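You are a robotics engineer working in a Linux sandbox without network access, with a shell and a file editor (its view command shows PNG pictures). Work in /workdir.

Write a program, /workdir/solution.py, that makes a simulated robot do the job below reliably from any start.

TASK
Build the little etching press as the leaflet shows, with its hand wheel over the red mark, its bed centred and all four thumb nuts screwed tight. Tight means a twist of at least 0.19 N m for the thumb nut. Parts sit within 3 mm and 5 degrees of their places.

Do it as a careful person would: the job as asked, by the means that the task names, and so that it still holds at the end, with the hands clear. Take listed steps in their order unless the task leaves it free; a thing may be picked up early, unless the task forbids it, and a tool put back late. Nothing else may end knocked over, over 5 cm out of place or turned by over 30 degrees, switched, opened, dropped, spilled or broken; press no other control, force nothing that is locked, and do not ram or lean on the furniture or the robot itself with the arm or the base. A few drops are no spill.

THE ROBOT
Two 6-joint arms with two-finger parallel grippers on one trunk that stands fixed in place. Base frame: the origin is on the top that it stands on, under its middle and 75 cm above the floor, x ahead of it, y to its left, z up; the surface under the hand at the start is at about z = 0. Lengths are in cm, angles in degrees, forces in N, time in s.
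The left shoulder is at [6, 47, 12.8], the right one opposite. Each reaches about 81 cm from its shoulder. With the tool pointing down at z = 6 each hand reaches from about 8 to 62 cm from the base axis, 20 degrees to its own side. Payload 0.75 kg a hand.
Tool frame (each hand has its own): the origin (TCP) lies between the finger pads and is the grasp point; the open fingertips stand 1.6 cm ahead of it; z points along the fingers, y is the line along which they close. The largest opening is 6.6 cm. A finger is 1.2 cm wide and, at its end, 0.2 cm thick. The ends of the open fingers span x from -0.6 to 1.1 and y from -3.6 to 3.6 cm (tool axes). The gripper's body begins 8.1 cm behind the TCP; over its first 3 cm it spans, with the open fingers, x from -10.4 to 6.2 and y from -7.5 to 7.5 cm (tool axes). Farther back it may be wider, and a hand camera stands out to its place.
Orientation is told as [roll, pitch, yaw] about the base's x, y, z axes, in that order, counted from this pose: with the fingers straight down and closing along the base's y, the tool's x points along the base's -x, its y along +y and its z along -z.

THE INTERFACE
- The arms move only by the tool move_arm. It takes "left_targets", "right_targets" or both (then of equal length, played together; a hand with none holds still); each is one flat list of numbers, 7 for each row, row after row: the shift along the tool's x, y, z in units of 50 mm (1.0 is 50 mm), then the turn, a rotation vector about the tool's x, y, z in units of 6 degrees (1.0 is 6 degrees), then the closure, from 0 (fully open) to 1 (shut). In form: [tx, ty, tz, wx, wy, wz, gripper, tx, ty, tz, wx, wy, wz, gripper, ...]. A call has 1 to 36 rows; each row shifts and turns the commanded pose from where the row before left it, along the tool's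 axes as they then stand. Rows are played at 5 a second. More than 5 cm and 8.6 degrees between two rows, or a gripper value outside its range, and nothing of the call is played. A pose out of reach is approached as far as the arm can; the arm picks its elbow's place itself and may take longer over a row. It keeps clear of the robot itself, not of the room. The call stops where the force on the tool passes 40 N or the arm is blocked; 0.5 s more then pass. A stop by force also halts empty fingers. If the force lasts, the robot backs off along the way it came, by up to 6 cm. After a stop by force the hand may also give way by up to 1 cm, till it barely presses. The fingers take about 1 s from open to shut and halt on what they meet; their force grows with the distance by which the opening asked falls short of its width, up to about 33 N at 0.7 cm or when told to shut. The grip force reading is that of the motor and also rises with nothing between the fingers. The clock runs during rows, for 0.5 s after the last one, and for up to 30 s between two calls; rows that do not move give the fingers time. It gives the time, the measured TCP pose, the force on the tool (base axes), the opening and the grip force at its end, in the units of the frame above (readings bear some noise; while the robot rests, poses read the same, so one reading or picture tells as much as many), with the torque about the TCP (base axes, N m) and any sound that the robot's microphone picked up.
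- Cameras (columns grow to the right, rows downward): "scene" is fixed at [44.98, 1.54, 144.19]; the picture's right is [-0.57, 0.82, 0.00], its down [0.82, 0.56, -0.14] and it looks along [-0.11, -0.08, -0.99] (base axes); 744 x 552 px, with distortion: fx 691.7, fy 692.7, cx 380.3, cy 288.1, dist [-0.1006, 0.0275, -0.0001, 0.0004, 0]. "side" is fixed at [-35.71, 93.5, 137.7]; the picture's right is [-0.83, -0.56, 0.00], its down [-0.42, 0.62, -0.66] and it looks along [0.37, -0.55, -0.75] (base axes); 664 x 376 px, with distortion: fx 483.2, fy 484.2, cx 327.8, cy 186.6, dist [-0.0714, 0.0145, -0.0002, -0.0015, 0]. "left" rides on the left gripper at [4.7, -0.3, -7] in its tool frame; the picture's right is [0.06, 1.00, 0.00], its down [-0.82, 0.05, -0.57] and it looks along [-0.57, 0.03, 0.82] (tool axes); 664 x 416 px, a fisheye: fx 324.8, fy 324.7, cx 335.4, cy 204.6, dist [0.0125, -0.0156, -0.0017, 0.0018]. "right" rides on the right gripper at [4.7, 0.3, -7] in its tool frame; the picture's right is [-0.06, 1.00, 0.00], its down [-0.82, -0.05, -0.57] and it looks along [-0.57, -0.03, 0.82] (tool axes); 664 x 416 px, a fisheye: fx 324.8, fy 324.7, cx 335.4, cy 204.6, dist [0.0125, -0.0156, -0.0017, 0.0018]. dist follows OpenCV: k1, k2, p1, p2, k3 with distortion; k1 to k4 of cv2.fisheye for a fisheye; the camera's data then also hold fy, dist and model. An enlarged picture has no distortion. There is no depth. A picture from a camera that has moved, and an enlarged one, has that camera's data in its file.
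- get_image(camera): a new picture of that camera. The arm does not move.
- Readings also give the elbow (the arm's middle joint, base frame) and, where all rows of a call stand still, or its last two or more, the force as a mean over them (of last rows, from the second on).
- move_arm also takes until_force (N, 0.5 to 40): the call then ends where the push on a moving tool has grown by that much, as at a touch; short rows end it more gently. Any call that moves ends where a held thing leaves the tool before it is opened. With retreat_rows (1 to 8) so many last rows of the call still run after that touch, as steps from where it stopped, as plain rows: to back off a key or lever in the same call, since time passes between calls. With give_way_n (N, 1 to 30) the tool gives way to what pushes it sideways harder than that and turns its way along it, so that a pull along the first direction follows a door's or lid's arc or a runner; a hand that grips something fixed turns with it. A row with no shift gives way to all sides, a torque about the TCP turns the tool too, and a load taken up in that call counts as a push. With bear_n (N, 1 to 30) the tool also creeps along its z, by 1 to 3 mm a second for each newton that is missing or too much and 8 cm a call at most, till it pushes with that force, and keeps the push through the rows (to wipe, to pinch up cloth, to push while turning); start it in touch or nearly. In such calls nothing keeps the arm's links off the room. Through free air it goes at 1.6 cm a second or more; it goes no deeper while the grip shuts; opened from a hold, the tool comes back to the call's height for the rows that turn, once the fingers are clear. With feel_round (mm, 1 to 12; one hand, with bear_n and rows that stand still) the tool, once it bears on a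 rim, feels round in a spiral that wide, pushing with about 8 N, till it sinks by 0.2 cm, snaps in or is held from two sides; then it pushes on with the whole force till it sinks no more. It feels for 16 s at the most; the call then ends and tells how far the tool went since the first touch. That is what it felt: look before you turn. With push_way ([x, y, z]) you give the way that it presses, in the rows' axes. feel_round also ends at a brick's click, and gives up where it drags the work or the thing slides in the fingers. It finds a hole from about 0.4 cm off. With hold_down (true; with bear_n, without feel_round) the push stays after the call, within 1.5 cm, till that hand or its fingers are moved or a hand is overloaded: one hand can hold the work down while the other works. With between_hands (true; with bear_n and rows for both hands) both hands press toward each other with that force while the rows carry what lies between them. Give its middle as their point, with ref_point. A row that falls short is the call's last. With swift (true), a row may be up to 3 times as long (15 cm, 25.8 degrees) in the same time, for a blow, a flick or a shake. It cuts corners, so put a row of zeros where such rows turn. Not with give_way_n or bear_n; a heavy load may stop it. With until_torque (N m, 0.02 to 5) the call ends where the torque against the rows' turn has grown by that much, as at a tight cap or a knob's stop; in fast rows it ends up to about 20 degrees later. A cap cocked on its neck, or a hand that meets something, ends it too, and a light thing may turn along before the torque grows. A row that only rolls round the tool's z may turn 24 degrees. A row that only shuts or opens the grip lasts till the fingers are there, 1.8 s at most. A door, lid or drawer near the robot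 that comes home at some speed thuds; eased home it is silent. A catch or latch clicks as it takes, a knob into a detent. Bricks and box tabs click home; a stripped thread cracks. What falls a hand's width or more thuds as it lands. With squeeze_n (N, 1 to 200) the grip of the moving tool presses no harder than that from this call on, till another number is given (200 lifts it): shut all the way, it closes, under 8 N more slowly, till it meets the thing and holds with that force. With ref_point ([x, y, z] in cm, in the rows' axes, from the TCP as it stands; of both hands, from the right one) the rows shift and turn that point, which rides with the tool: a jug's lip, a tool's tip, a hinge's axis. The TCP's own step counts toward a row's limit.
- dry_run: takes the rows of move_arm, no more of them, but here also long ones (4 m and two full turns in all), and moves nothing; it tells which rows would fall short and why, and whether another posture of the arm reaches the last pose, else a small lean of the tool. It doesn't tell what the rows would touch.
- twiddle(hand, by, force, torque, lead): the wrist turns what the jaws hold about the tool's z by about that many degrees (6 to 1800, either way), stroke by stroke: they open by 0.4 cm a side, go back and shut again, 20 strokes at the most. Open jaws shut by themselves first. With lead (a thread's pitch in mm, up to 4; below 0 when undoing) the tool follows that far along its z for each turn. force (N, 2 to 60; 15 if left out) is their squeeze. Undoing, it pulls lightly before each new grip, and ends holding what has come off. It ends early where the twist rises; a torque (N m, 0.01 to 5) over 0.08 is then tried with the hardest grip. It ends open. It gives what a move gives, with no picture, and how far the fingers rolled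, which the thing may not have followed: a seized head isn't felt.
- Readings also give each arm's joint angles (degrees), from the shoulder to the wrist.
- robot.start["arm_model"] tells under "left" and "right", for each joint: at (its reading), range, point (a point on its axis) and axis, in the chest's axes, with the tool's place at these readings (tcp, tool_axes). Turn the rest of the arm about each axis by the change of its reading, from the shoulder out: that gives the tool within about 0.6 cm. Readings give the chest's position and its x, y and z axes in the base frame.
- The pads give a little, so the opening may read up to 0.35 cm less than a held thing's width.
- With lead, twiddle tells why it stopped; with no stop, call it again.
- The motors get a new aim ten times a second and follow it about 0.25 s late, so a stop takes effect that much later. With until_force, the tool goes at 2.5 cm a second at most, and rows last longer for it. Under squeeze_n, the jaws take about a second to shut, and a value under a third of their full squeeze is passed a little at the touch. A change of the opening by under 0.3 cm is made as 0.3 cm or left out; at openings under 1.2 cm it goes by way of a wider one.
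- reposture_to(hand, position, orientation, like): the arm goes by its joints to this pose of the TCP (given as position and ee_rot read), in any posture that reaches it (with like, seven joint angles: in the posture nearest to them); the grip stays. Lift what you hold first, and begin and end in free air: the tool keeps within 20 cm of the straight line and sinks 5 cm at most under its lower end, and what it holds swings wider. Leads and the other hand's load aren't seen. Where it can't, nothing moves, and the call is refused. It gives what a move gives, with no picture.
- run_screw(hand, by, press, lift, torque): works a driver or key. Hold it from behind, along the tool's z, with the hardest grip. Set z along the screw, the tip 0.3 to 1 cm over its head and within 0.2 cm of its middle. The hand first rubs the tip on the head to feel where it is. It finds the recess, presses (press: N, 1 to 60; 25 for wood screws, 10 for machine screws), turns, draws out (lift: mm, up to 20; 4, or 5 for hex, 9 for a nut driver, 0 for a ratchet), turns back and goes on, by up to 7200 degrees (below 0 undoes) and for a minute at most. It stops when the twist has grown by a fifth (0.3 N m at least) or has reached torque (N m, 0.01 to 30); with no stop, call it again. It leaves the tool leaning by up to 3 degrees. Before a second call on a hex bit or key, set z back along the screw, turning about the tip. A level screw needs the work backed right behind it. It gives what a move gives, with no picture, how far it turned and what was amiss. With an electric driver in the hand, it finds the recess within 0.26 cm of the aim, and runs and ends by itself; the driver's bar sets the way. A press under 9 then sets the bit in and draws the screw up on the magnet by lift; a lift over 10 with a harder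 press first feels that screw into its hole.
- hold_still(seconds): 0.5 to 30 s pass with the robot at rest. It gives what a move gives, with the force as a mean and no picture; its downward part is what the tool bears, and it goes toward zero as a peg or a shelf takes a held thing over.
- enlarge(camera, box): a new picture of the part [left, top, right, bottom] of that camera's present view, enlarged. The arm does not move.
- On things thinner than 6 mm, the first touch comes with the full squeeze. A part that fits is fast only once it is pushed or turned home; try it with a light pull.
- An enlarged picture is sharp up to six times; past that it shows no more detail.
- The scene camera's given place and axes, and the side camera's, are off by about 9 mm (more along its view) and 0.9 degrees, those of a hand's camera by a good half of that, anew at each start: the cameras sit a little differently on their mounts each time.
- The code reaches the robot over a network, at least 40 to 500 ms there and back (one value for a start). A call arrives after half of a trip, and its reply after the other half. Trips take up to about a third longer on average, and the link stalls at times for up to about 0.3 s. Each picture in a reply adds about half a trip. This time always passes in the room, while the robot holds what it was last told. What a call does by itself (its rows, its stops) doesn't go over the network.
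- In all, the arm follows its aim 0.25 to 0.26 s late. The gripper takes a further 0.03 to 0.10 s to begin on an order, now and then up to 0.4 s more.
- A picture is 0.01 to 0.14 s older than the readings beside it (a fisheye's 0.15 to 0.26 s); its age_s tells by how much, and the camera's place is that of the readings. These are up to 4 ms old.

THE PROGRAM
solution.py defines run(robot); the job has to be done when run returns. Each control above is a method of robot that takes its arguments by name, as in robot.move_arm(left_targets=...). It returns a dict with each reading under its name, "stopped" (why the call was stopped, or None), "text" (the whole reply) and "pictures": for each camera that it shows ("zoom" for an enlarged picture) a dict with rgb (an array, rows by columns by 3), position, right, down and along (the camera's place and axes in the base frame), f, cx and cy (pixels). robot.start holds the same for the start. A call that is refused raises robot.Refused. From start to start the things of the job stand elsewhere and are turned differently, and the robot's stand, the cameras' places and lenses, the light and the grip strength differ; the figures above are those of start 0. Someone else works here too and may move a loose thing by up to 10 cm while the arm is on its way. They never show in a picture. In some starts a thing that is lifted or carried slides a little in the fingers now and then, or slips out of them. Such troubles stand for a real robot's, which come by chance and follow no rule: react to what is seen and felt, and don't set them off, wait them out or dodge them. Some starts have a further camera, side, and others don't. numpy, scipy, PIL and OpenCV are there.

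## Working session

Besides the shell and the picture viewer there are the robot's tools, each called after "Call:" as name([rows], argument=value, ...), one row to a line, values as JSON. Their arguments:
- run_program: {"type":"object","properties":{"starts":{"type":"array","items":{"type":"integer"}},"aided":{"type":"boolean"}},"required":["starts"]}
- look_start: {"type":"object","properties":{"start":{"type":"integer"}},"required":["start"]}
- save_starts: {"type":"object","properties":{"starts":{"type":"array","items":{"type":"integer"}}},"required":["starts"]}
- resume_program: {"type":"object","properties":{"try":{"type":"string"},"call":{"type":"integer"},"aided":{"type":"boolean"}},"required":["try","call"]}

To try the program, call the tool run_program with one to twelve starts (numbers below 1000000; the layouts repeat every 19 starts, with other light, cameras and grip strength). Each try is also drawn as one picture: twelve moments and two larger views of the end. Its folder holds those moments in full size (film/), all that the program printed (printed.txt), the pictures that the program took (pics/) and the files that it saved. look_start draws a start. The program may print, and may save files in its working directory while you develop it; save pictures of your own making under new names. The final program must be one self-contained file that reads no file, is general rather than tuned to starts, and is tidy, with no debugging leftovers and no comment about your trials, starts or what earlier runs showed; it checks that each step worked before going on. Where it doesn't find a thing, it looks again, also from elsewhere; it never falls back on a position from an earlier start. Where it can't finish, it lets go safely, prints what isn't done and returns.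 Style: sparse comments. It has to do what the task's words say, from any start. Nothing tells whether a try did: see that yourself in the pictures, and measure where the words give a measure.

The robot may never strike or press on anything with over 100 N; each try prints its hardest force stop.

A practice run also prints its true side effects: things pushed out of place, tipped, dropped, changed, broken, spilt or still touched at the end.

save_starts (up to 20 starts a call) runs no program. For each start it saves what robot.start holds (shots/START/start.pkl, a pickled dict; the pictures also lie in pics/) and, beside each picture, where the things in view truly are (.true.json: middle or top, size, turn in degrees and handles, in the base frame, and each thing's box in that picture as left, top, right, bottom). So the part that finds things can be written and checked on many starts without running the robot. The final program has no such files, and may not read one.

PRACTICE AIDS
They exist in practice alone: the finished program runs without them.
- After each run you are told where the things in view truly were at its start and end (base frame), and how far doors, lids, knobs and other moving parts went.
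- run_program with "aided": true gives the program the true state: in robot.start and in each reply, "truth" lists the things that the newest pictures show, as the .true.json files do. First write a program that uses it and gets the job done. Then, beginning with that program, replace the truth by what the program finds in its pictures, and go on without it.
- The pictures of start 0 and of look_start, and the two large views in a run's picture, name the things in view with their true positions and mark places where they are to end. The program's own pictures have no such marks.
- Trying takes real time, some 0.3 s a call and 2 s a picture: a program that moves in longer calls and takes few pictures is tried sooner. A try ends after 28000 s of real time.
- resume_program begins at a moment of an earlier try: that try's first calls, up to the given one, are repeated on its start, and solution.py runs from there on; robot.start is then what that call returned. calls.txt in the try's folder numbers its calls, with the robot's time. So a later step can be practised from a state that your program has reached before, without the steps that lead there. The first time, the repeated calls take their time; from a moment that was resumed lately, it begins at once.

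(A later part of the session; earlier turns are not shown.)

```bash
cd /workdir && cat src/40_arm.py src/50_plan.py
```

```text
# ---------------------------------------------------------------- the arms

HAND = np.array([[0.0, 0, 1], [0, 1, 0], [-1, 0, 0]])


def forward(Q, lengths):
    """Tool poses, from the shoulder, for rows of waist, shoulder, elbow and three wrist angles."""
    Q = np.atleast_2d(Q)
    upper = Rotation.from_euler("ZY", Q[:, :2], degrees=True)
    fore = Rotation.from_euler("ZY", np.c_[Q[:, 0], Q[:, 1] + Q[:, 2]], degrees=True)
    hand = fore * Rotation.from_euler("XYX", Q[:, 3:], degrees=True)
    T = np.tile(np.eye(4), (len(Q), 1, 1))
    T[:, :3, :3] = hand.as_matrix() @ HAND
    T[:, :3, 3] = sum(length * link.apply(X) for length, link in zip(lengths, (upper, fore, hand)))
    return T


def inverse(T, lengths):
    """The angles with the elbow up and the wrist bent down; nan where out of reach."""
    T = np.reshape(T, (-1, 4, 4))
    a, b, c = lengths
    W = T[:, :3, 3] - c * T[:, :3, 2]
    with np.errstate(invalid="ignore"):
        elbow = np.arccos((norm(W) ** 2 - a * a - b * b) / (2 * a * b))
    waist = np.arctan2(W[:, 1], W[:, 0])
    shoulder = -np.arctan2(W[:, 2], norm(W[:, :2])) - np.arctan2(b * np.sin(elbow), a + b * np.cos(elbow))
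    M = Rotation.from_euler("ZY", np.c_[waist, np.nan_to_num(shoulder + elbow)]).inv().as_matrix() @ T[:, :3, :3] @ HAND.T
    wrist = np.arctan2(M[:, 1, 0], -M[:, 2, 0]), np.arccos(np.clip(M[:, 0, 0], -1, 1)), np.arctan2(M[:, 0, 1], M[:, 0, 2])
    return np.degrees(np.column_stack([waist, shoulder, elbow, *wrist]))


class Link:
    """The robot, with its newest readings."""

    def __init__(self, robot):
        self.robot, self.last = robot, dict(robot.start)

    def call(self, control, **arguments):
        reply = getattr(self.robot, control)(**arguments)
        self.last.update(reply)
        return reply

    def picture(self, camera, box=None):
        if box is None:
            return View(self.call("get_image", camera=camera)["pictures"][camera])
        return View(self.call("enlarge", camera=camera, box=[int(round(v)) for v in box])["pictures"]["zoom"])


class Body:
    """An arm's true geometry: how its joints' zeros, its foot and its camera differ from what is read."""

    DOUBT = np.r_[0.7, 0.7, 0.7, 2, 2, 1.5, 1, 1, 0.2, 0.3, 0.3, 0.4, 0.4, 0.7, 0.35, 0.35, 0.35, 4, 4, 8]

    def __init__(self, shoulder, lengths, camera):
        self.shoulder, self.lengths, self.stated = shoulder, lengths, camera
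        self.sightings, self.agreed = [], 0
        self.set(np.zeros(20))

    def set(self, x):
        self.x, self.zero = x, x[:6]
        self.foot = frame(self.shoulder + x[6:9], rot([x[9], x[10], 0]))
        self.camera = self.stated @ frame(x[11:14], rot(x[14:17]))

    def poses(self, Q):
        return self.foot @ forward(Q + self.zero, self.lengths)

    def joints(self, T):
        return inverse(inv(self.foot) @ np.asarray(T), self.lengths) - self.zero

    def learn(self, q, eye, fit, B, settled):
        """Takes in a fit of the base, seen from the camera pose eye at the joint angles q. Gives the base's pose."""
        noise = fit.cov + np.diag(np.repeat([0.02, 0.05], 3) ** 2)
        self.sightings.append((q, inv(fit.T) @ eye, np.linalg.inv(np.linalg.cholesky(noise))))
        Q, eyes, weight = map(np.array, zip(*self.sightings))

        def base():
            return B if settled else frame(B[:3, 3] + [*self.x[17:19], 0], rot(Z * self.x[19]) @ B[:3, :3])

        def misfit(x):
            self.set(x * self.DOUBT)
            T, seen = self.poses(Q) @ self.camera, base() @ eyes
            turn = Rotation.from_matrix(seen[:, :3, :3] @ T[:, :3, :3].transpose(0, 2, 1)).as_rotvec(degrees=True)
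            return np.r_[np.einsum("nij,nj->ni", weight, np.c_[seen[:, :3, 3] - T[:, :3, 3], turn]).ravel(), x]

        best = least_squares(misfit, np.r_[self.x[:17], 0, 0, 0] / self.DOUBT, loss="soft_l1", f_scale=2.5, max_nfev=25)
        misses = np.abs(misfit(best.x)[:-20]).reshape(-1, 6).max(1)
        self.agreed = int(np.sum(misses < 6))
        return base()


class Stopped(Exception):
    """A move did not go through."""


class Arm:
    """One arm: its rows, the sag and friction of its joints, and its camera."""

    def __init__(self, link, name):
        self.link, self.name = link, name
        model = link.last["arm_model"][name]
        points = np.array(model["point"])
        self.shoulder = points[1] + link.last["chest position"]
        self.side = np.sign(self.shoulder[1])
        self.lengths = norm(np.diff([points[1], points[3], points[5], model["tcp"]], axis=0))
        self.lens = View(link.last["pictures"][name])
        self.body = Body(self.shoulder, self.lengths, inv(self.reading) @ self.lens.T)
        real = [0, 1, 3, 4, 5, 6]
        self.limits = np.array(model["range"])[real].T + (self.q - np.array(model["at"])[real]) * [0, 1, 1, 0, 1, 0]
        self.closure = 0.0
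        self.order = self.aim = None
        self.way, self.bias = np.zeros(6), np.zeros(6)

    def read(self, key):
        return self.link.last[f"{self.name}_{key}"]

    @property
    def reading(self):
        return frame(self.read("position"), Rotation.from_euler("xyz", self.read("ee_rot"), degrees=True).as_matrix() @ DOWN)

    @property
    def q(self):
        return inverse(shifted(self.reading, -self.shoulder), self.lengths)[0]

    @property
    def pose(self):
        return self.body.poses(self.q)[0]

    def lead(self, Q, way):
        """By how much the aim has to lead the joints, against weight and friction."""
        Q = np.atleast_2d(Q)
        upper, fore, roll, pitch = np.radians([Q[:, 1], Q[:, 1] + Q[:, 2], Q[:, 3], Q[:, 4]])
        out = np.cos(fore) * np.cos(pitch) - np.sin(fore) * np.sin(pitch) * np.cos(roll)
        upper, fore, none = np.cos(upper), np.cos(fore), 0 * out
        sag = np.c_[none, -1.08 * upper - 0.5 * fore - 0.3 * out, -0.65 * fore - 0.3 * out,
                    0.6 * np.sin(roll) * np.sin(pitch), -0.35 * out, none]
        return sag + way * (np.array([0.21, 0.3, 0.28, 0.1, 0.1, 0.36]) + 0.42 * np.abs(sag))

    def command(self, control, **arguments):
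        try:
            reply = self.link.call(control, **arguments)
        except self.link.robot.Refused as refusal:
            raise Stopped(str(refusal))
        if reply["stopped"] or any("out of reach" in key for key in reply):
            self.order = None
            raise Stopped(reply["stopped"] or "out of reach")
        return reply

    def anchor(self):
        """Gives the arm a known commanded pose where it stands."""
        self.way, self.bias = np.zeros(6), np.zeros(6)
        self.aim = self.q + self.lead(self.q, 0)[0]
        order = shifted(forward(self.aim, self.lengths)[0], self.shoulder)
        angles = Rotation.from_matrix(order[:3, :3] @ DOWN).as_euler("xyz", degrees=True)
        self.command("reposture_to", hand=self.name, position=order[:3, 3].tolist(), orientation=angles.tolist(),
                     like=list(self.read("joint angles")))
        self.order = order

    def play(self, aims, **options):
        rows = []
        for T in frame(self.shoulder) @ forward(aims, self.lengths):
            for pose in between(self.order, T, 4.9, 8.4):
                step = inv(self.order) @ pose
                rows += [*step[:3, 3] / 5, *rotvec(step) / 6, self.closure]
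                self.order = pose
        self.aim = np.atleast_2d(aims)[-1]
        for i in range(0, len(rows), 7 * 36):
            self.command("move_arm", **{f"{self.name}_targets": [float(v) for v in rows[i:i + 7 * 36]]}, **options)

    def follow(self, Q, speed=3.5, rest=0):
        """Goes along a path of joint angles, at up to speed cm a row."""
        if self.order is None:
            self.anchor()
        Q = np.r_[[self.q], np.atleast_2d(Q)]
        if not np.isfinite(Q).all():
            raise Stopped("out of reach")
        T = forward(Q, self.lengths)
        turn = Rotation.from_matrix(T[1:, :3, :3] @ T[:-1, :3, :3].transpose(0, 2, 1)).magnitude()
        rows = np.r_[0, np.cumsum(np.maximum(norm(np.diff(T[:, :3, 3], axis=0)) / speed, np.degrees(turn) / 7) + 1e-6)]
        pace = np.r_[0.5, np.ones(int(rows[-1])), 0.4] if rows[-1] > 1 else np.ones(1)
        at = np.r_[0, np.cumsum(pace)] / pace.sum() * rows[-1]
        Q = np.column_stack([np.interp(at, rows, joint) for joint in Q.T])
        aims, mark = [], Q[0]
        for q in Q[1:]:
            moved = np.abs(q - mark) > [0.03, 0.04, 0.05, 0.1, 0.1, 0.15]
            self.way, mark = np.where(moved, np.sign(q - mark), self.way), np.where(moved, q, mark)
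            aims.append(q + self.lead(q, self.way)[0] + self.bias)
        self.play(aims + aims[-1:] * rest)

    def trim(self):
        """In free air: takes up what the readings show of the lead that is needed."""
        if self.order is not None:
            self.bias = np.clip(self.aim - self.q - self.lead(self.q, self.way)[0], -2, 2)

    def glide(self, T, speed=2.0, rest=0):
        self.follow(self.body.joints(between(self.pose, T, 0.5, 2)), speed, rest)

    def settle(self, T, points, within, tries=5):
        """Brings points that ride with the tool to where they are at T, to within so much along x, y and z."""
        for i in range(tries):
            if (np.abs(apply(T, points) - apply(self.pose, points)) < np.multiply(within, 1 + 0.06 * i)).all():
                return
            self.trim()
            self.glide(T)

    def grip(self, opening, **options):
        if self.order is None:
            self.anchor()
        self.closure = float(np.clip(1 - opening / OPEN, 0, 1))
        self.play([self.aim], **options)
        return self.read("grip_width")

    def mount(self, view, q):
        view.T = self.body.poses(q)[0] @ self.body.camera
        view.blind = [(finger_shape(round(self.read("grip_width"), 1)), inv(self.body.camera))]
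        return view

    def look(self, box=None):
        view = self.link.picture(self.name, box)
        view.q = self.q
        return self.mount(view, self.q)

    def study(self, points):
        """A whole picture, and one enlarged round the points."""
        view = self.look()
        uv = np.clip(view.project(points), 0, view.size)
        half = np.clip(0.55 * np.ptp(uv, axis=0).max() + 25, 70, 170)
        middle = np.clip((uv.min(0) + uv.max(0)) / 2, half, view.size - half)
        return [view, self.look([*(middle - half), *(middle + half)])]

# ---------------------------------------------------------------- free space

CRUISE = 14.5    # the hand and its load travel above this height


class Space:
    """What the arms have to keep clear of."""

    def __init__(self, arms):
        self.arms, self.things, self.B = arms, [], None
        self.outer, self.far = 59.5, 52.0
        self.table, self.heights = np.ones(Chart.SIZE, bool), np.zeros(Chart.SIZE)
        stand = Shape().drum(O, 40 * Z, 5.0)
        for arm in arms:
            foot = arm.shoulder * [1, 1, 0]
            stand.drum(foot, foot + 0.6 * Z, 10.5).drum(foot, foot + 17 * Z, 7.8)
        self.stand, self.cradles = [(stand, frame())], []

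    def placed(self, skip=()):
        base = [] if self.B is None else [(BASE.shape, self.B)]
        return base + [(thing.shape, thing.T) for thing in self.things if thing not in skip]

    def height(self, shape, poses):
        hull = shape.hull @ poses[..., :3, :3].swapaxes(-1, -2) + poses[..., None, :3, 3]
        return (hull[..., 2] - self.heights[Chart.cell(hull)]).min(-1)

    def room(self, arm, Q):
        """How much room the joint limits, the elbow and the forearm leave; below 0 where there is none."""
        Q = np.atleast_2d(Q)
        lo = np.maximum(arm.limits[0] + 3, [-180, -180, 17, -110, 18, -180])
        hi = np.minimum(arm.limits[1] - 3, [180, 180, 155, 110, 180, 180])
        waist, upper, fore = np.radians([Q[:, 0], Q[:, 1], Q[:, 1] + Q[:, 2]])
        out, up = arm.lengths[0] * np.cos(upper), arm.shoulder[2] - arm.lengths[0] * np.sin(upper)
        room = np.where(out < 0, self.outer - 7.5 - arm.side * (arm.shoulder[1] + out * np.sin(waist)), 9)
        posts = [] if self.B is None else [(apply(self.B, (x, y, POST_TOP)), 0.4) for x in (-3, 3) for y in (-5, 5)]
        for top, r in [(99 * Z, 5.0)] + posts:
            x, y, _ = top - arm.shoulder
            along, aside = x * np.cos(waist) + y * np.sin(waist) - out, y * np.cos(waist) - x * np.sin(waist)
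            run = np.clip(along / np.maximum(np.cos(fore), 0.05), 0, arm.lengths[1])
            room = np.minimum(room, np.maximum(np.hypot(along - run * np.cos(fore), aside) - r, up - run * np.sin(fore) - top[2]) - 4)
        return np.nan_to_num(np.minimum(np.minimum(Q - lo, hi - Q).min(1) / 3, room), nan=-9)

    def clearance(self, shape, poses, skip=(), cap=1.5):
        """How far a shape at each of the poses stays from the things and from the edges of the work place."""
        poses = np.reshape(poses, (-1, 4, 4))
        points = np.concatenate([apply(T, other.skin) for other, T in self.stand + self.cradles + self.placed(skip)])
        hull = shape.hull @ poses[:, :3, :3].transpose(0, 2, 1) + poses[:, None, :3, 3]
        points = points[((points > hull.min((0, 1)) - cap) & (points < hull.max((0, 1)) + cap)).all(1)]
        slope = (self.far + 0.7 * hull[..., 2] - hull[..., 0]) * 0.8
        clear = np.minimum(slope, self.outer - np.abs(hull[..., 1])).min(1).clip(max=cap)
        for i, T in enumerate(poses):
            near = points[((points > hull[i].min(0) - cap) & (points < hull[i].max(0) + cap)).all(1)]
            if len(near) and clear[i] > 0:
                clear[i] = min(clear[i], shape.distance(apply(inv(T), near), cap).min())
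        return clear

    def spots(self, count=5):
        """Free places on the table that both arms reach."""
        P = np.array([(x, y, 0.0) for x in np.arange(8, 40, 2) for y in np.arange(-24, 25, 3)])
        points = np.concatenate([apply(T, shape.skin) for shape, T in self.stand + self.cradles + self.placed()])
        points = points[points[:, 2] < 5][:, :2]
        ring = Chart.cell(P[:, None] + circle(O, Z, 3.5, 12)[0])
        worth = np.array([min(norm(points - p[:2]).min(), 9) for p in P])
        worth -= 0.3 * np.max([norm(P - arm.shoulder) for arm in self.arms], 0)
        worth -= 99 * ((np.ptp(self.heights[ring], axis=1) > 0) | ~self.table[ring].all(1))
        found = []
        for _ in range(count):
            found.append(P[worth.argmax()] + Z * self.heights[Chart.cell(P[worth.argmax()])])
            worth -= 20 * (norm(P - found[-1]) < 4.5)
        return found

    def route(self, arm, shape, goal):
        """A path of joint angles to goal that goes up and over everything, or None."""
        a, b, _ = arm.lengths

        def polar(q):
            upper, fore = np.radians([q[1], q[1] + q[2]])
            return np.r_[q[0], a * np.cos(upper) + b * np.cos(fore), -a * np.sin(upper) - b * np.sin(fore), q[3], q[1] + q[2] + q[4], q[5]]

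        def joints(P):
            elbow = np.arccos(np.clip((P[:, 1] ** 2 + P[:, 2] ** 2 - a * a - b * b) / (2 * a * b), -1, 1))
            shoulder = np.degrees(-np.arctan2(P[:, 2], P[:, 1]) - np.arctan2(b * np.sin(elbow), a + b * np.cos(elbow)))
            return np.c_[P[:, 0], shoulder, np.degrees(elbow), P[:, 3], P[:, 4] - shoulder - np.degrees(elbow), P[:, 5]]

        def lowest(P):
            T = arm.body.poses(joints(P))
            return (T[:, 2, :3] @ shape.hull.T).min(1) + T[:, 2, 3]

        def raised(p, by):
            h = p[2] + max(by, 0)
            p = np.r_[p[0], np.clip(p[1], 29, np.sqrt((a + b - 1.2) ** 2 - h * h)), h, p[3:]]
            p[4] -= max(0, joints(p[None])[0, 4] - arm.limits[1, 4] + 6)
            return p

        def spare(Q):
            poses = arm.body.poses(Q)
            return np.minimum(self.clearance(shape, poses), self.height(shape, poses))

        first, last = polar(arm.q), polar(goal)
        paths = [[first, last]] if norm(arm.body.poses(goal)[0, :3, 3] - arm.pose[:3, 3]) < 8 or lowest(np.linspace(first, last, 9)).min() > CRUISE else []
        for extra, direct in itertools.product((0, 2, 5, 9), (0, 0.5)):
            ends = [raised(p, CRUISE + extra - lowest(p[None])[0]) for p in (first, last)]
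            bends = [np.r_[p[:2], p[2] + direct * (end[2] - p[2]), p[3:]] for p, end in zip((first, last), ends)]
            paths.append([first, bends[0], *ends, bends[1], last])
        least = min(1.0, *spare([arm.q, goal])) - 0.15
        for points in paths:
            P = np.concatenate([np.linspace(p, n, 3 + int(norm((n - p) * [0.6, 0.8, 0.8, 0.3, 0.3, 0.15])))[1:] for p, n in zip(points, points[1:])])
            Q = joints(P)
            if self.room(arm, Q).min() > min(-0.5, self.room(arm, arm.q)[0] - 0.5) and spare(Q).min() >= least:
                return Q
        return None


# ---------------------------------------------------------------- grasps

class Move:
    """One visit of a hand to a stop: the part's pose there, the tool's, and the opening to come or leave with."""

    def __init__(self, stop, arm, pose, tool, width, opening, up):
        self.stop, self.arm, self.pose, self.tool = stop, arm, pose, tool
        self.width, self.opening, self.up = width, opening, up
        self.hover = self.above(stop.lift)

    def above(self, height):
        return shifted(self.pose @ self.tool, self.up * height)


class Stop:
    """A place where a part is taken or left, with a cost for each of its poses there and each hold (arm and grasp)."""

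    def __init__(self, plan, T, lift, thing=None, seat=None):
        self.plan, self.space, self.lift, self.thing, self.seat = plan, plan.space, lift, thing, seat
        self.poses, self.moves = T @ plan.kind.turns, {}
        tools = self.poses[:, None] @ plan.grasps
        lean = np.degrees(np.arccos(np.clip(-tools[..., 2, 2], -1, 1)))
        screwed = seat is not None and seat.kind is NUT
        ok = (lean < (8 if screwed else 58)) & (np.abs(tools[..., 2, 1]) < 0.25)
        cost = np.full((len(self.poses), 2, len(plan.grasps)), np.inf)
        for i, arm in enumerate(self.space.arms if ok.any() else ()):
            low, high = arm.body.joints(tools[ok]), arm.body.joints(frame(lift * Z) @ tools[ok])
            room = np.minimum(self.space.room(arm, low), self.space.room(arm, high))
            price = (lean[ok] / (18 if seat else 25)) ** 2 + (np.clip(48 - high[:, 2], 0, 99) / 18) ** 2 + 0.3 * np.clip(3 - room, 0, 3)
            price += (high[:, 5] + 180) / 60 if screwed else 0
            if seat or thing:
                price += 0.4 * ~alike(frame(lift * Z) @ tools[ok], arm.pose)
                price += sum(2.5 * alike(tools[ok], T) for other, T in plan.failures if other is arm)
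            cost[:, i][ok] = np.where(room > 0, price, np.inf)
        self.cost = cost.reshape(len(self.poses), -1)

    def move(self, hold):
        """The cheapest way to use a hold here, or None if a look at its way in has just made it dearer."""
        key = self.cost[:, hold].argmin(), hold
        if key not in self.moves:
            self.moves[key], more = self.weigh(*key)
            self.cost[key] += more
            if more > 0.05:
                return None
        return self.moves[key]

    def weigh(self, k, hold):
        space, plan = self.space, self.plan
        i, g = divmod(hold, len(plan.grasps))
        pose, width = self.poses[k], plan.widths[g]
        T = pose @ plan.grasps[g]
        up = unit(Z - T[:3, 1] * T[2, 1]) if self.thing else Z
        heights = np.r_[0.1, 0.35, 0.6, 0.9, 1.3, np.arange(2, self.lift + 0.5)]
        path = np.array([shifted(T, up * h) for h in heights])
        best = None, np.inf
        for margin in (0.8, 0.45) if self.thing else (0.45,):
            opening = round(min(width + 2 * margin, OPEN), 1)
            clear = space.clearance(hand_shape(opening), path, plan.things if self.seat else [self.thing])
            if self.seat:
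                clear = np.minimum.accumulate(clear[::-1])[::-1][:5 if self.seat.threaded else 2]
                prices = np.where(clear > 0.03, 1.2 * heights[:len(clear)] + 6 * np.clip(0.6 - clear, 0, 1) ** 2, np.inf)
                rise, price = heights[prices.argmin()], prices.min()
            else:
                lowest = space.height(plan.kind.shape, pose)
                rise = max(0, 0.12 + np.clip(lowest, -0.3, 0) - space.height(hand_shape(opening), T))
                price = 5 * rise + 4 * np.clip(0.9 - clear.min(), 0, 1) ** 2 + 0.5 * (margin < 0.5 and self.thing is not None)
                if rise > 0.5 or clear.min() < 0.03:
                    price = np.inf
                if not self.thing and (abs(lowest) > 0.05 or space.clearance(plan.kind.shape, pose)[0] < 1.4):
                    price = np.inf
            if price < best[1]:
                move = Move(self, space.arms[i], pose, plan.grasps[g], width, opening, up)
                move.rise = rise
                best = move, price
        return best


def alike(poses, T):
    return (norm(poses[..., :3, 3] - T[:3, 3]) < 2.5) & (np.sum(poses[..., :3, :3] * T[:3, :3], (-1, -2)) > 2.85)


class Plan:
    """The cheapest chain of grasps that takes a part to its seat, by way of the table to turn it or to change hands."""

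    RELAY = 4.0

    def __init__(self, space, seat, things, load, failures):
        self.space, self.kind, self.things, self.failures = space, seat.kind, things, failures
        self.grasps = np.array(self.kind.grasps + ([load.grasp] if load else []))
        self.widths = self.kind.widths + ([load.width] if load else [])
        self.held = (space.arms.index(load.arm) + 1) * len(self.grasps) - 1 if load else None
        self.stops = [Stop(self, space.B @ seat.T, seat.lift, seat=seat)]
        self.sources = [] if load else [Stop(self, thing.T, self.lift(thing), thing) for thing in things]
        self.moves, self.cost = self.search()
        if self.cost > self.RELAY + 1:
            self.stops += [Stop(self, self.kind.lying(rest, *spot, yaw), 5.0) for spot in space.spots()
                           for rest in self.kind.rests for yaw in self.kind.yaws(rest, 30)]
            self.moves, self.cost = self.search()

    def lift(self, thing):
        hull = apply(inv(self.space.B) @ thing.T, thing.shape.hull)
        among_posts = (np.abs(hull.mean(0)[:2]) < [10, 7.5]).all()
        return max(5.5, among_posts * (POST_TOP + 1.4 - hull[:, 2].min()))

    def search(self):
        least = np.array([stop.cost.min(0) for stop in self.stops])
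        while True:
            value = np.r_[0, np.full(len(least) - 1, np.inf)]
            for _ in range(5):
                onward = (least + value[:, None]).min(0)
                value[1:] = self.RELAY + (least[1:] + onward).min(1, initial=np.inf)
            if self.sources:
                totals = np.array([source.cost.min(0) + onward for source in self.sources])
                source, hold = np.unravel_index(totals.argmin(), totals.shape)
                total, moves = totals.min(), [(self.sources[source], hold)]
            else:
                hold, total, moves = self.held, onward[self.held], []
            if total > 60:
                return [], np.inf
            visited = []
            while 0 not in visited and len(visited) < 5:
                visited.append((least[:, hold] + value).argmin())
                moves.append((self.stops[visited[-1]], hold))
                if visited[-1]:
                    hold = (least[visited[-1]] + onward).argmin()
                    moves.append((self.stops[visited[-1]], hold))
            moves = [stop.move(hold) for stop, hold in moves]
            if all(moves):
                return moves, total
            least[visited] = [self.stops[i].cost.min(0) for i in visited]
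```

```bash
cd /workdir && cat src/60_job.py dev/trace.py dev/only3.py dev/build.py
```

```text
# ---------------------------------------------------------------- the job

class Unfinished(Exception):
    """The job cannot go on."""


class Load:
    """What a hand holds; grasp is the tool's pose in the part's frame."""

    def __init__(self, arm, thing, grasp, width):
        self.arm, self.thing, self.grasp, self.width = arm, thing, grasp, width

    @property
    def pose(self):
        return self.arm.pose @ inv(self.grasp)


class Job:
    def __init__(self, robot):
        self.link = Link(robot)
        self.arms = [Arm(self.link, name) for name in ("left", "right")]
        self.space = Space(self.arms)
        self.seats = leaflet()
        self.load, self.out, self.failures = None, set(self.arms), []

    # moving about

    def carried(self, arm):
        shape = hand_shape(round(arm.read("grip_width"), 1))
        if self.load and self.load.arm is arm:
            shape = Shape().include(shape, frame()).include(self.load.thing.shape, inv(self.load.grasp))
        return shape

    def travel(self, arm, T):
        for other in self.out - {arm}:
            self.park(other)
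        self.out.add(arm)
        self.go(arm, T)

    def go(self, arm, T):
        goal = arm.body.joints(T)[0]
        path = self.space.route(arm, self.carried(arm), goal) if np.isfinite(goal).all() else None
        if path is None:
            raise Stopped("no free way")
        arm.bias[:] = 0
        arm.follow(path)

    def park(self, arm):
        self.go(arm, frame((33, 42 * arm.side, 25), DOWN))
        self.out.discard(arm)

    def back_off(self, arm):
        """Straight up, as far as the arm reaches, till it is over everything."""
        arm.order, T = None, arm.pose
        lowest = apply(T, self.carried(arm).hull)[:, 2].min()
        path = arm.body.joints([shifted(T, h * Z) for h in np.arange(0.5, max(CRUISE - lowest, 1), 0.5)])
        path = path[np.cumprod(path[:, 2] > 12) > 0]
        try:
            if len(path):
                arm.follow(path, 1.5)
        except Stopped:
            pass

    # looking round

    def vantage(self, arm, point, spin, out, aside):
        for lean in range(0, 40, 5):
            R = rot(Z * heading(point - arm.shoulder)) @ rot([aside, -out - lean, 0]) @ rot(Z * spin) @ DOWN
            T = frame(point - R @ (arm.body.camera[:3, 3] + [-8, 0, 22.5]), R)
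            T[2, 3] = max(T[2, 3], 17.5)
            if self.space.room(arm, arm.body.joints(T))[0] > 0 and self.space.clearance(hand_shape(OPEN), T)[0] > 1:
                return T
        raise Stopped("no such view")

    def spot_base(self, view):
        """Looks for the base by its red mark, and where it is expected."""
        fits, eye = [], view.T[:3, 3]
        for _ in range(0 if self.space.B is None else 3):
            fits.append(Fit([view], BASE.shape, self.space.B, loose(0.5, 2.5), eye))
            if fits[-1].score > 0.55:
                break
        else:
            chart = Chart([view])
            for (x, y, yaw), more in itertools.product(chart.guesses(MARK, MARK.rests[0], chart.shown, 4), (0, 180)):
                T = frame((x, y, PLATE), rot(Z * (yaw + more))) @ frame(6.8 * Y)
                fits.append(Fit([view], BASE.shape, T, loose((0.5, 0.5, 1), (3, 3, 6)), np.array([x, y, PLATE])))
        for fit in sorted(fits, key=lambda fit: -fit.score)[:1]:
            fit = Fit([view], BASE.shape, fit.T, loose(0.5, 2.0), eye, search=False)
            if fit.score > 0.5 and fit.count > 90:
                return fit
        return None

    def calibrate(self, arm, settled):
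        """Views the base from all round, which gives the arm's true geometry. Returns the views."""
        space, views = self.space, []
        angles = [(0, 5, 0), (70, 30, 0), (140, 15, 25), (60, 10, -25), (-60, 35, 15), (-130, 10, -20), (-50, 10, 28)]
        angles += list(RNG.uniform((-150, 0, -28), (150, 35, 28), (14, 3)))
        for i, (spin, out, aside) in enumerate(angles):
            guess = np.array([32, -4 * arm.side, PLATE]) + min(i, 3) * RNG.uniform(-4, 4, 3) * [1, 2, 0]
            try:
                self.travel(arm, self.vantage(arm, (guess if space.B is None else space.B[:3, 3]) + 3 * Z, spin, out, aside))
            except Stopped:
                continue
            views.append(arm.look())
            fit = self.spot_base(views[-1])
            if fit:
                B = frame((*fit.T[:2, 3], PLATE), rot(Z * heading(fit.T[:3, 0]))) if space.B is None else space.B
                space.B = arm.body.learn(views[-1].q, views[-1].T, fit, B, settled)
            if arm.body.agreed >= 7:
                return [arm.mount(view, view.q) for view in views]
        raise Unfinished("the press's base was not found")

    def survey(self, arm, cells, views=(), height=23):
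        """Takes pictures till all the cells have been seen well."""
        space, views = self.space, list(views)

        def worth(view):
            return ramp(view.sharpness(cells, space.stand + space.placed()[:1]), 0.55, 0.8)

        seen, options, chosen = np.max([np.zeros(len(cells))] + [worth(view) for view in views], 0), [], []
        for cell in cells[RNG.integers(len(cells), size=260)]:
            R = rot(Z * heading(cell - arm.shoulder)) @ rot(Y * RNG.uniform(-12, 25)) @ rot(Z * RNG.uniform(0, 360)) @ DOWN
            reach = np.clip(norm((cell - arm.shoulder)[:2]) + RNG.uniform(-8, 8), 22, 46)
            T = frame(arm.shoulder * [1, 1, 0] + reach * unit((cell - arm.shoulder) * [1, 1, 0]) + height * Z, R)
            q = arm.body.joints(T)[0]
            if space.room(arm, q)[0] > 0.5 and space.clearance(hand_shape(OPEN), T)[0] > 1:
                options.append((T, worth(arm.mount(arm.lens, q))))
        while options and len(chosen) < 9:
            T, gain = max(options, key=lambda option: np.maximum(option[1] - seen, 0).sum())
            if np.maximum(gain - seen, 0).sum() < 3:
                break
            chosen.append(T)
            seen = np.maximum(seen, gain)
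        while chosen:
            T = chosen.pop(np.argmin(norm((arm.body.joints(chosen) - arm.q) * [2, 1, 1, 1, 1, 1])))
            try:
                self.travel(arm, T)
                views.append(arm.look())
            except Stopped:
                self.back_off(arm)
        return views

    def cells(self, arm):
        P = np.array([(x, y, 1.0) for x in range(0, 57, 2) for y in range(-59, 60, 2)])
        return P[(P[:, 1] * arm.side > -8) & (self.space.stand[0][0].distance(P * [1, 1, 0.3]) > 0.5)
                 & ((P[:, 0] > 10) | (np.abs(P[:, 1]) < 45)) & self.space.table[Chart.cell(P)]]

    def note(self, chart, kind, area=True):
        """Adds the parts of a kind that the chart shows and that are not known yet."""
        space = self.space
        missing = kind.count - sum(thing.kind is kind for thing in space.things)
        area = area & space.table & (chart.grid[..., 0] > -1)
        for fit in chart.find(kind, missing, area, space.heights, space.placed() + space.cradles) if missing else ():
            space.things.append(Thing(kind, fit.T))
            reach = apply(fit.T, kind.shape.hull)
            space.far, space.outer = max(space.far, reach[:, 0].max() + 2), max(space.outer, np.abs(reach[:, 1]).max() + 4.5)

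    def explore(self):
        space, views = self.space, []
        for arm in self.arms:
            arm.grip(OPEN)
        for arm in self.arms[::-1]:
            views += self.survey(arm, self.cells(arm), self.calibrate(arm, settled=space.B is not None))
        chart = Chart(views)
        space.table, space.heights = chart.ground(space.B)
        for kind in KINDS:
            self.note(chart, kind)
            for thing in space.things:
                if thing.kind is kind and kind in CRADLES:
                    space.cradles.append((CRADLES[kind], thing.T))

    def search(self, kind, near=None):
        """Looks for a missing part, first round where it was and then everywhere."""
        space = self.space
        known = sum(thing.kind is kind for thing in space.things)
        arms = sorted(self.arms, key=lambda arm: 0 if near is None else norm(near - arm.shoulder))
        rounds = [(arm, height, 200) for height in (22, 18) for arm in arms]
        for arm, height, radius in ([] if near is None else [(arms[0], 18, 13)]) + rounds:
            cells = self.cells(arm)
            cells = cells if near is None else cells[norm(cells - near) < radius]
            if len(cells):
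                arm.grip(OPEN)
                self.note(Chart(self.survey(arm, cells, height=height)), kind)
            if sum(thing.kind is kind for thing in space.things) > known:
                return

    # close looks

    def refind(self, arm, thing):
        """Renews a loose part's pose from the hand's camera."""
        space, kind = self.space, thing.kind
        arm.grip(OPEN)
        chart = Chart(arm.study(apply(thing.T, kind.shape.hull)))
        hints = [thing.T, thing.T @ frame(R=rot(180 * X * (kind in (BLOCK, NUT))))]
        near = norm(chart.grid - thing.T[:3, 3] * [1, 1, 0]) < 3.5
        fits = chart.find(kind, 1, near, space.heights, space.placed([thing]), hints)
        if fits and fits[0].score > 0.42:
            thing.T = fits[0].T
        else:
            space.things.remove(thing)
            self.search(kind, thing.T[:3, 3])

    def base_seen(self, views):
        """The motion from where the base should be to where these views put it."""
        space = self.space
        others = space.placed()[1:] + ([(self.load.thing.shape, self.load.pose)] if self.load else [])
        fit = Fit(views, BASE.shape, space.B, loose(0.06, 0.2), views[0].T[:3, 3], others, search=False)
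        return fit.T @ inv(space.B) if fit.score > 0.35 else frame()

    def inspect(self):
        """Renews the pose of the load in the fingers. Returns the views, or None if it is not seen there."""
        load, arm = self.load, self.load.arm
        shape, pad = load.thing.shape, apply(arm.pose, (PAD, 0, 0.9))
        views = arm.study(apply(load.pose, shape.hull))
        fits = [Fit(views, shape, load.pose, loose((0.2, 0.08, 0.2), (1.5, 3, 1.5), arm.pose), pad)]
        for tip in (0, 12, -12, 25, -25, 40, -40) * (fits[0].score < 0.5):
            T = twist(np.r_[O, arm.pose[:3, 1] * tip], pad) @ load.pose
            fits.append(Fit(views, shape, T, loose((0.7, 0.1, 0.4), (2, 6, 2), arm.pose), pad))
        best = max(fits, key=lambda fit: fit.score)
        if best.score < 0.35:
            return None
        load.grasp = inv(best.T) @ arm.pose
        return views

    def check_seat(self, arm, thing, seat):
        """Looks whether the part has come to rest in its seat, or else where it is."""
        space, shape = self.space, thing.shape
        arm.grip(OPEN)
        place, thing.T = thing.T, thing.T
        views = arm.study(apply(place, shape.hull))
        error, others = self.base_seen(views), space.placed([thing])
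        others = [(other, error @ T) for other, T in others]
        fits = [Fit(views, shape, error @ place, loose((0.08, 0.08, 0.12), 1.0), others=others)]
        for rise in np.arange(0.3, seat.entry + 0.7, 0.6) if fits[0].score < 0.5 else ():
            fits.append(Fit(views, shape, shifted(error @ place, rise * Z), loose((0.15, 0.15, 0.3), 4.0), others=others))
        best = max(fits, key=lambda fit: fit.score)
        thing.T = inv(error) @ best.T
        miss = gap(thing.T, place)
        thing.seated = best.score > 0.33 and norm(miss[:3]) < 0.24 and norm(miss[3:]) < 3.5
        if thing.seated:
            seat.thing = thing

    # handling

    def holds(self):
        """Whether the load is still between the fingers; if not, it is looked for."""
        load = self.load
        if load.arm.read("grip_width") > load.width - 0.75:
            return True
        self.load = None
        self.back_off(load.arm)
        self.search(load.thing.kind, load.pose[:3, 3] * [1, 1, 0])
        return False

    def pick(self, move):
        arm, thing = move.arm, move.stop.thing
        tips = corners((0, -move.opening / 2, TIP), (1, move.opening / 2, TIP))
        arm.grip(move.opening)
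        top = apply(thing.T, thing.shape.hull)[:, 2].max() - apply(move.above(0), tips)[:, 2].min()
        over = move.above(min(top, 3.0) + 0.5)
        arm.trim()
        arm.glide(over)
        arm.settle(over, tips, (0.15, 0.15, 0.3))
        arm.trim()
        arm.glide(move.above(move.rise), 1.0)
        arm.settle(move.above(move.rise), tips, (0.25, 0.25, 0.15), 2)
        width = arm.grip(0)
        held = inv(arm.pose) @ thing.T
        if abs(width + 0.1 - move.width) < 0.45:
            held[1, 3] = 0
            self.load = Load(arm, thing, inv(held), move.width)
            self.space.things.remove(thing)
        else:
            self.failures.append((arm, move.above(0)))
            arm.grip(move.opening)
        arm.bias[:] = 0
        arm.glide(move.hover, 1.2)

    def release(self, move):
        load, self.load = self.load, None
        load.thing.T = load.pose
        self.space.things.append(load.thing)
        load.arm.grip(move.opening)
        load.arm.bias[:] = 0
        here = load.arm.pose
        load.arm.glide(shifted(here, (move.hover[2, 3] - here[2, 3]) * Z), 1.2)

    def put_down(self, move):
        arm, hull = move.arm, apply(inv(move.tool), self.load.thing.shape.hull)
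        arm.trim()
        arm.glide(move.above(0.9))
        arm.settle(move.above(0.9), hull, (0.3, 0.3, 0.25))
        arm.trim()
        arm.glide(move.above(-0.15), 0.6)
        self.release(move)

    def insert(self, move, error):
        """Lines the load up over its seat and lowers it. Returns whether it went in."""
        arm, seat, shape = move.arm, move.stop.seat, self.load.thing.shape
        low = apply(move.pose, shape.hull)[:, 2] < move.pose[2, 3] - 0.2
        points = apply(inv(move.tool), shape.hull[low] * [0.75, 0.75, 1])

        def lower(height, speed):
            arm.trim()
            arm.glide(error @ move.above(height), speed)
            return (apply(arm.pose, points) - apply(error @ move.above(height), points)).mean(0)[2] < 0.5

        lower(seat.entry + 0.35, 1.5)
        arm.settle(error @ move.above(seat.entry + 0.35), points, (0.07, 0.07, 0.22), 12)
        if seat.kind is NUT:
            return self.screw(move, error)
        if lower(max(seat.entry - 1.0, move.rise), 0.4):
            if seat.entry - 1.0 < move.rise or lower(move.rise, 0.7) or seat.threaded:
                return True
        self.failures.append((arm, move.above(0)))
        arm.bias[:] = 0
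        arm.glide(move.hover, 1.2)
        return False

    def screw(self, move, error):
        raise Unfinished("nuts")

    def fill(self, seat):
        space, looked, error = self.space, None, frame()
        self.failures = []
        for _ in range(45):
            things = [thing for thing in space.things if thing.kind is seat.kind and not thing.seated]
            if self.load and not self.holds():
                continue
            if not self.load and not things:
                self.search(seat.kind)
                continue
            moves = Plan(space, seat, things, self.load, self.failures).moves
            if not moves:
                raise Unfinished(f"no way was found to bring a {seat.kind.name} to its place")
            move, arm = moves[0], moves[0].arm
            try:
                subject = move.stop.thing or self.load
                if looked is not subject or not alike(move.hover, arm.pose):
                    self.travel(arm, move.hover)
                    looked = subject
                    if not self.load:
                        self.refind(arm, subject)
                    elif self.holds():
                        views = self.inspect()
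                        error = self.base_seen(views) if views and move.stop.seat else frame()
                    continue
                looked = None
                if not self.load:
                    self.pick(move)
                elif not move.stop.seat:
                    self.put_down(move)
                elif self.insert(move, error):
                    thing = self.load.thing
                    self.release(move)
                    thing.T = move.pose
                    self.check_seat(arm, thing, seat)
                    if seat.thing:
                        return
            except Stopped:
                looked = None
                self.failures.append((arm, move.above(0)))
                self.back_off(arm)
        raise Unfinished(f"a {seat.kind.name} would not go into its place")

    def build(self):
        self.explore()
        for seat in self.seats:
            self.fill(seat)

    def finish(self):
        for arm in self.arms:
            try:
                self.park(arm)
            except Stopped:
                self.back_off(arm)


def run(robot):
    job = Job(robot)
    try:
        job.build()
    except (Unfinished, Stopped) as trouble:
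        left = [seat.kind.name for seat in job.seats if not seat.thing]
        print(f"Not finished: {trouble}. Not in place: {', '.join(left)}.")
    job.finish()
import pickle, time, traceback
np.set_printoptions(precision=2, suppress=True, linewidth=220)
class Dev: job = None; depth = 0; fits = []; n = 0; f = None; pics = 0
def log(*a):
    if Dev.f is None: Dev.f = open('log.txt', 'w')
    print(f"{Dev.job.link.last['clock'] if Dev.job else 0:6.0f} c{Dev.n}", ' ' * Dev.depth, *a, file=Dev.f, flush=True)
def pose_s(T): return f"{T[:3, 3]} yaw{heading(T[:3, 0]):.0f} tilt{angle(T[:3, 2], Z):.1f}"
_fit = Fit.__init__
def fit_init(self, *a, **k): _fit(self, *a, **k); Dev.fits.append(self)
Fit.__init__ = fit_init
_call = Link.call
def call(self, control, **k):
    r = _call(self, control, **k); Dev.n += 1
    if r.get('stopped') or any('out of reach' in key for key in r): log('STOP', control, r['text'][:400].replace('\n', ' | '))
    for key in r:
        if 'sound' in key or 'heard' in key: log('SOUND', r[key])
    return r
Link.call = call
def draw(v, fits):
    im = np.ascontiguousarray(v.rgb[..., ::-1]).copy()
    for f in fits:
        t = Trace(v, f.shape, f.T, f.T[:3, 3], f.others)
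        if len(t.uv) > 3:
            for u, o, s in zip(t.uv, *t.measure(3)): cv2.circle(im, tuple((u * 16).round().astype(int)), 20, (0, 255, 0) if s > .4 and abs(o) < 1 else (255, 0, 255), -1, cv2.LINE_AA, 4)
    return im
def pack(v): return dict(png=cv2.imencode('.png', v.rgb)[1], T=v.T, f=v.f, c=v.c, dist=v.dist, fisheye=v.fisheye, blind=[(s.hull[:, 1].__abs__().min() * 2, T) for s, T in v.blind])
def kind_of(shape): return [k.name for k in KINDS + (BASE,) if k.shape is shape][0]
def report(tag, fits):
    best = {}
    for f in fits:
        if f.shape not in best or f.score > best[f.shape].score: best[f.shape] = f
    for s, f in best.items(): log(f'  fit {kind_of(s)} {f.score:.2f} n{f.count} d{gap(f.T, f.start)} all', *[f'{g.score:.2f}' for g in fits if g.shape is s][:14])
    views = max((f.views for f in fits), key=len, default=[])
    if views:
        name = f'v{Dev.n:04d}_{tag}'
        cv2.imwrite(name + '.jpg', np.vstack([draw(v, best.values()) for v in views[:2]]))
        pickle.dump(dict(views=[pack(v) for v in views], fits=[dict(kind=kind_of(f.shape), T=f.T, start=f.start, score=f.score, others=[(kind_of(s), T) for s, T in f.others if any(k.shape is s for k in KINDS + (BASE,))]) for f in best.values()]), open(name + '.pkl', 'wb'))
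def wrap(cls, name, before=None, after=None, fits=False):
    inner = getattr(cls, name)
    def outer(self, *a, **k):
        if before: log(name, before(self, *a, **k))
        n = len(Dev.fits); Dev.depth += 1
        try: r = inner(self, *a, **k)
        except Exception as e: log(name, 'RAISED', repr(e)); raise
        finally: Dev.depth -= 1
        if fits: report(name, Dev.fits[n:]); del Dev.fits[n:]
        if after: log(name, '->', after(self, r, *a, **k))
        return r
    setattr(cls, name, outer)
def mv(m): return f"{m.arm.name} ({m.pose[0, 3]:.1f},{m.pose[1, 3]:.1f},{m.pose[2, 3]:.1f}) l{angle(m.hover[:3, 2], -Z):.0f} e{m.arm.body.joints(m.hover)[0, 2]:.0f} r{m.rise:.2f} o{m.opening}"
_job = Job.__init__
def job_init(self, robot): Dev.job = self; _job(self, robot)
Job.__init__ = job_init
wrap(Job, 'fill', lambda s, seat: f'======== {seat.kind.name} {seat.T[:3, 3]}')
wrap(Job, 'calibrate', None, lambda s, r, arm, settled: f'{arm.name} {len(r)} views x {arm.body.x} B {pose_s(s.space.B)}')
wrap(Job, 'spot_base', None, lambda s, r, v: r and f'{r.score:.2f} n{r.count}')
wrap(Job, 'survey', None, lambda s, r, *a, **k: len(r))
wrap(Job, 'search', lambda s, kind, near=None: f'SEARCH {kind.name} {near}')
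wrap(Job, 'back_off', lambda s, arm: f'BACK {arm.name}')
wrap(Job, 'go')
wrap(Job, 'refind', None, lambda s, r, arm, t: pose_s(t.T), True)
wrap(Job, 'inspect', None, lambda s, r: f'{r is not None} held {inv(s.load.grasp)[:3, 3]} w{s.load.arm.read("grip_width")}', True)
wrap(Job, 'base_seen', None, lambda s, r, v: gap(r @ s.space.B @ frame(10 * Z), s.space.B @ frame(10 * Z)), True)
wrap(Job, 'check_seat', None, lambda s, r, arm, t, seat: f'{"SEATED" if t.seated else "NOT SEATED"} {(inv(s.space.B) @ t.T)[:3, 3] - seat.T[:3, 3]}', True)
wrap(Job, 'pick', lambda s, m: mv(m), lambda s, r, m: f'{"ok" if s.load else "MISSED"} w{m.arm.read("grip_width")}')
wrap(Job, 'put_down', lambda s, m: mv(m))
wrap(Job, 'insert', lambda s, m, e: mv(m), lambda s, r, m, e: 'in' if r else 'BLOCKED')
wrap(Arm, 'glide', None, lambda s, r, T, *a, **k: f'z{T[2, 3]:.2f} miss {gap(T, s.pose)} F{np.array(s.read("wrist_force"))}')
wrap(Plan, '__init__', None, lambda s, r, *a: f'plan {s.cost:.1f} ' + ' | '.join(mv(m) for m in s.moves))
_find = Chart.find
def find(self, kind, count, area, heights, known, hints=()):
    n = len(Dev.fits); r = _find(self, kind, count, area, heights, known, hints)
    if not hints:
        rest = max([f.score for f in Dev.fits[n:] if all(norm(f.T[:2, 3] - g.T[:2, 3]) > 2 for g in r)] + [0])
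        log('find', kind.name, f'next {rest:.2f}', *[f'| {f.score:.2f} {pose_s(f.T)}' for f in r]); del Dev.fits[n:]
        im = self.rgb[..., ::-1].astype(np.uint8).copy(); im[~area] //= 3
        for m, c in ((heights > 0, (255, 0, 0)), (self.apart(list(known) + [(kind.shape, f.T) for f in r]) == 0, (0, 0, 255))): cv2.drawContours(im, cv2.findContours(m.astype(np.uint8), cv2.RETR_LIST, cv2.CHAIN_APPROX_NONE)[0], -1, c, 1)
        cv2.imwrite(f'chart{Dev.n:04d}.jpg', im[::-1, ::-1])
    return r
Chart.find = find
_run = run
def run(robot):
    try: _run(robot)
    except Exception: log(traceback.format_exc()); print('CRASH', traceback.format_exc()[-600:])
    log('END', time.process_time())
_leaflet = leaflet
def leaflet(): return _leaflet()[:3]
import glob, sys
files = sorted(glob.glob('/workdir/src/*.py'))
extra = sys.argv[1:]
if extra and extra[0].startswith('--upto='):
    n = extra.pop(0)[7:]; files = [f for f in files if f.split('/')[-1][:2] <= n]
open('/workdir/solution.py', 'w').write('\n'.join(open(f).read().rstrip('\n') + '\n' for f in files + extra))
compile(open('/workdir/solution.py').read(), 'solution.py', 'exec')
```

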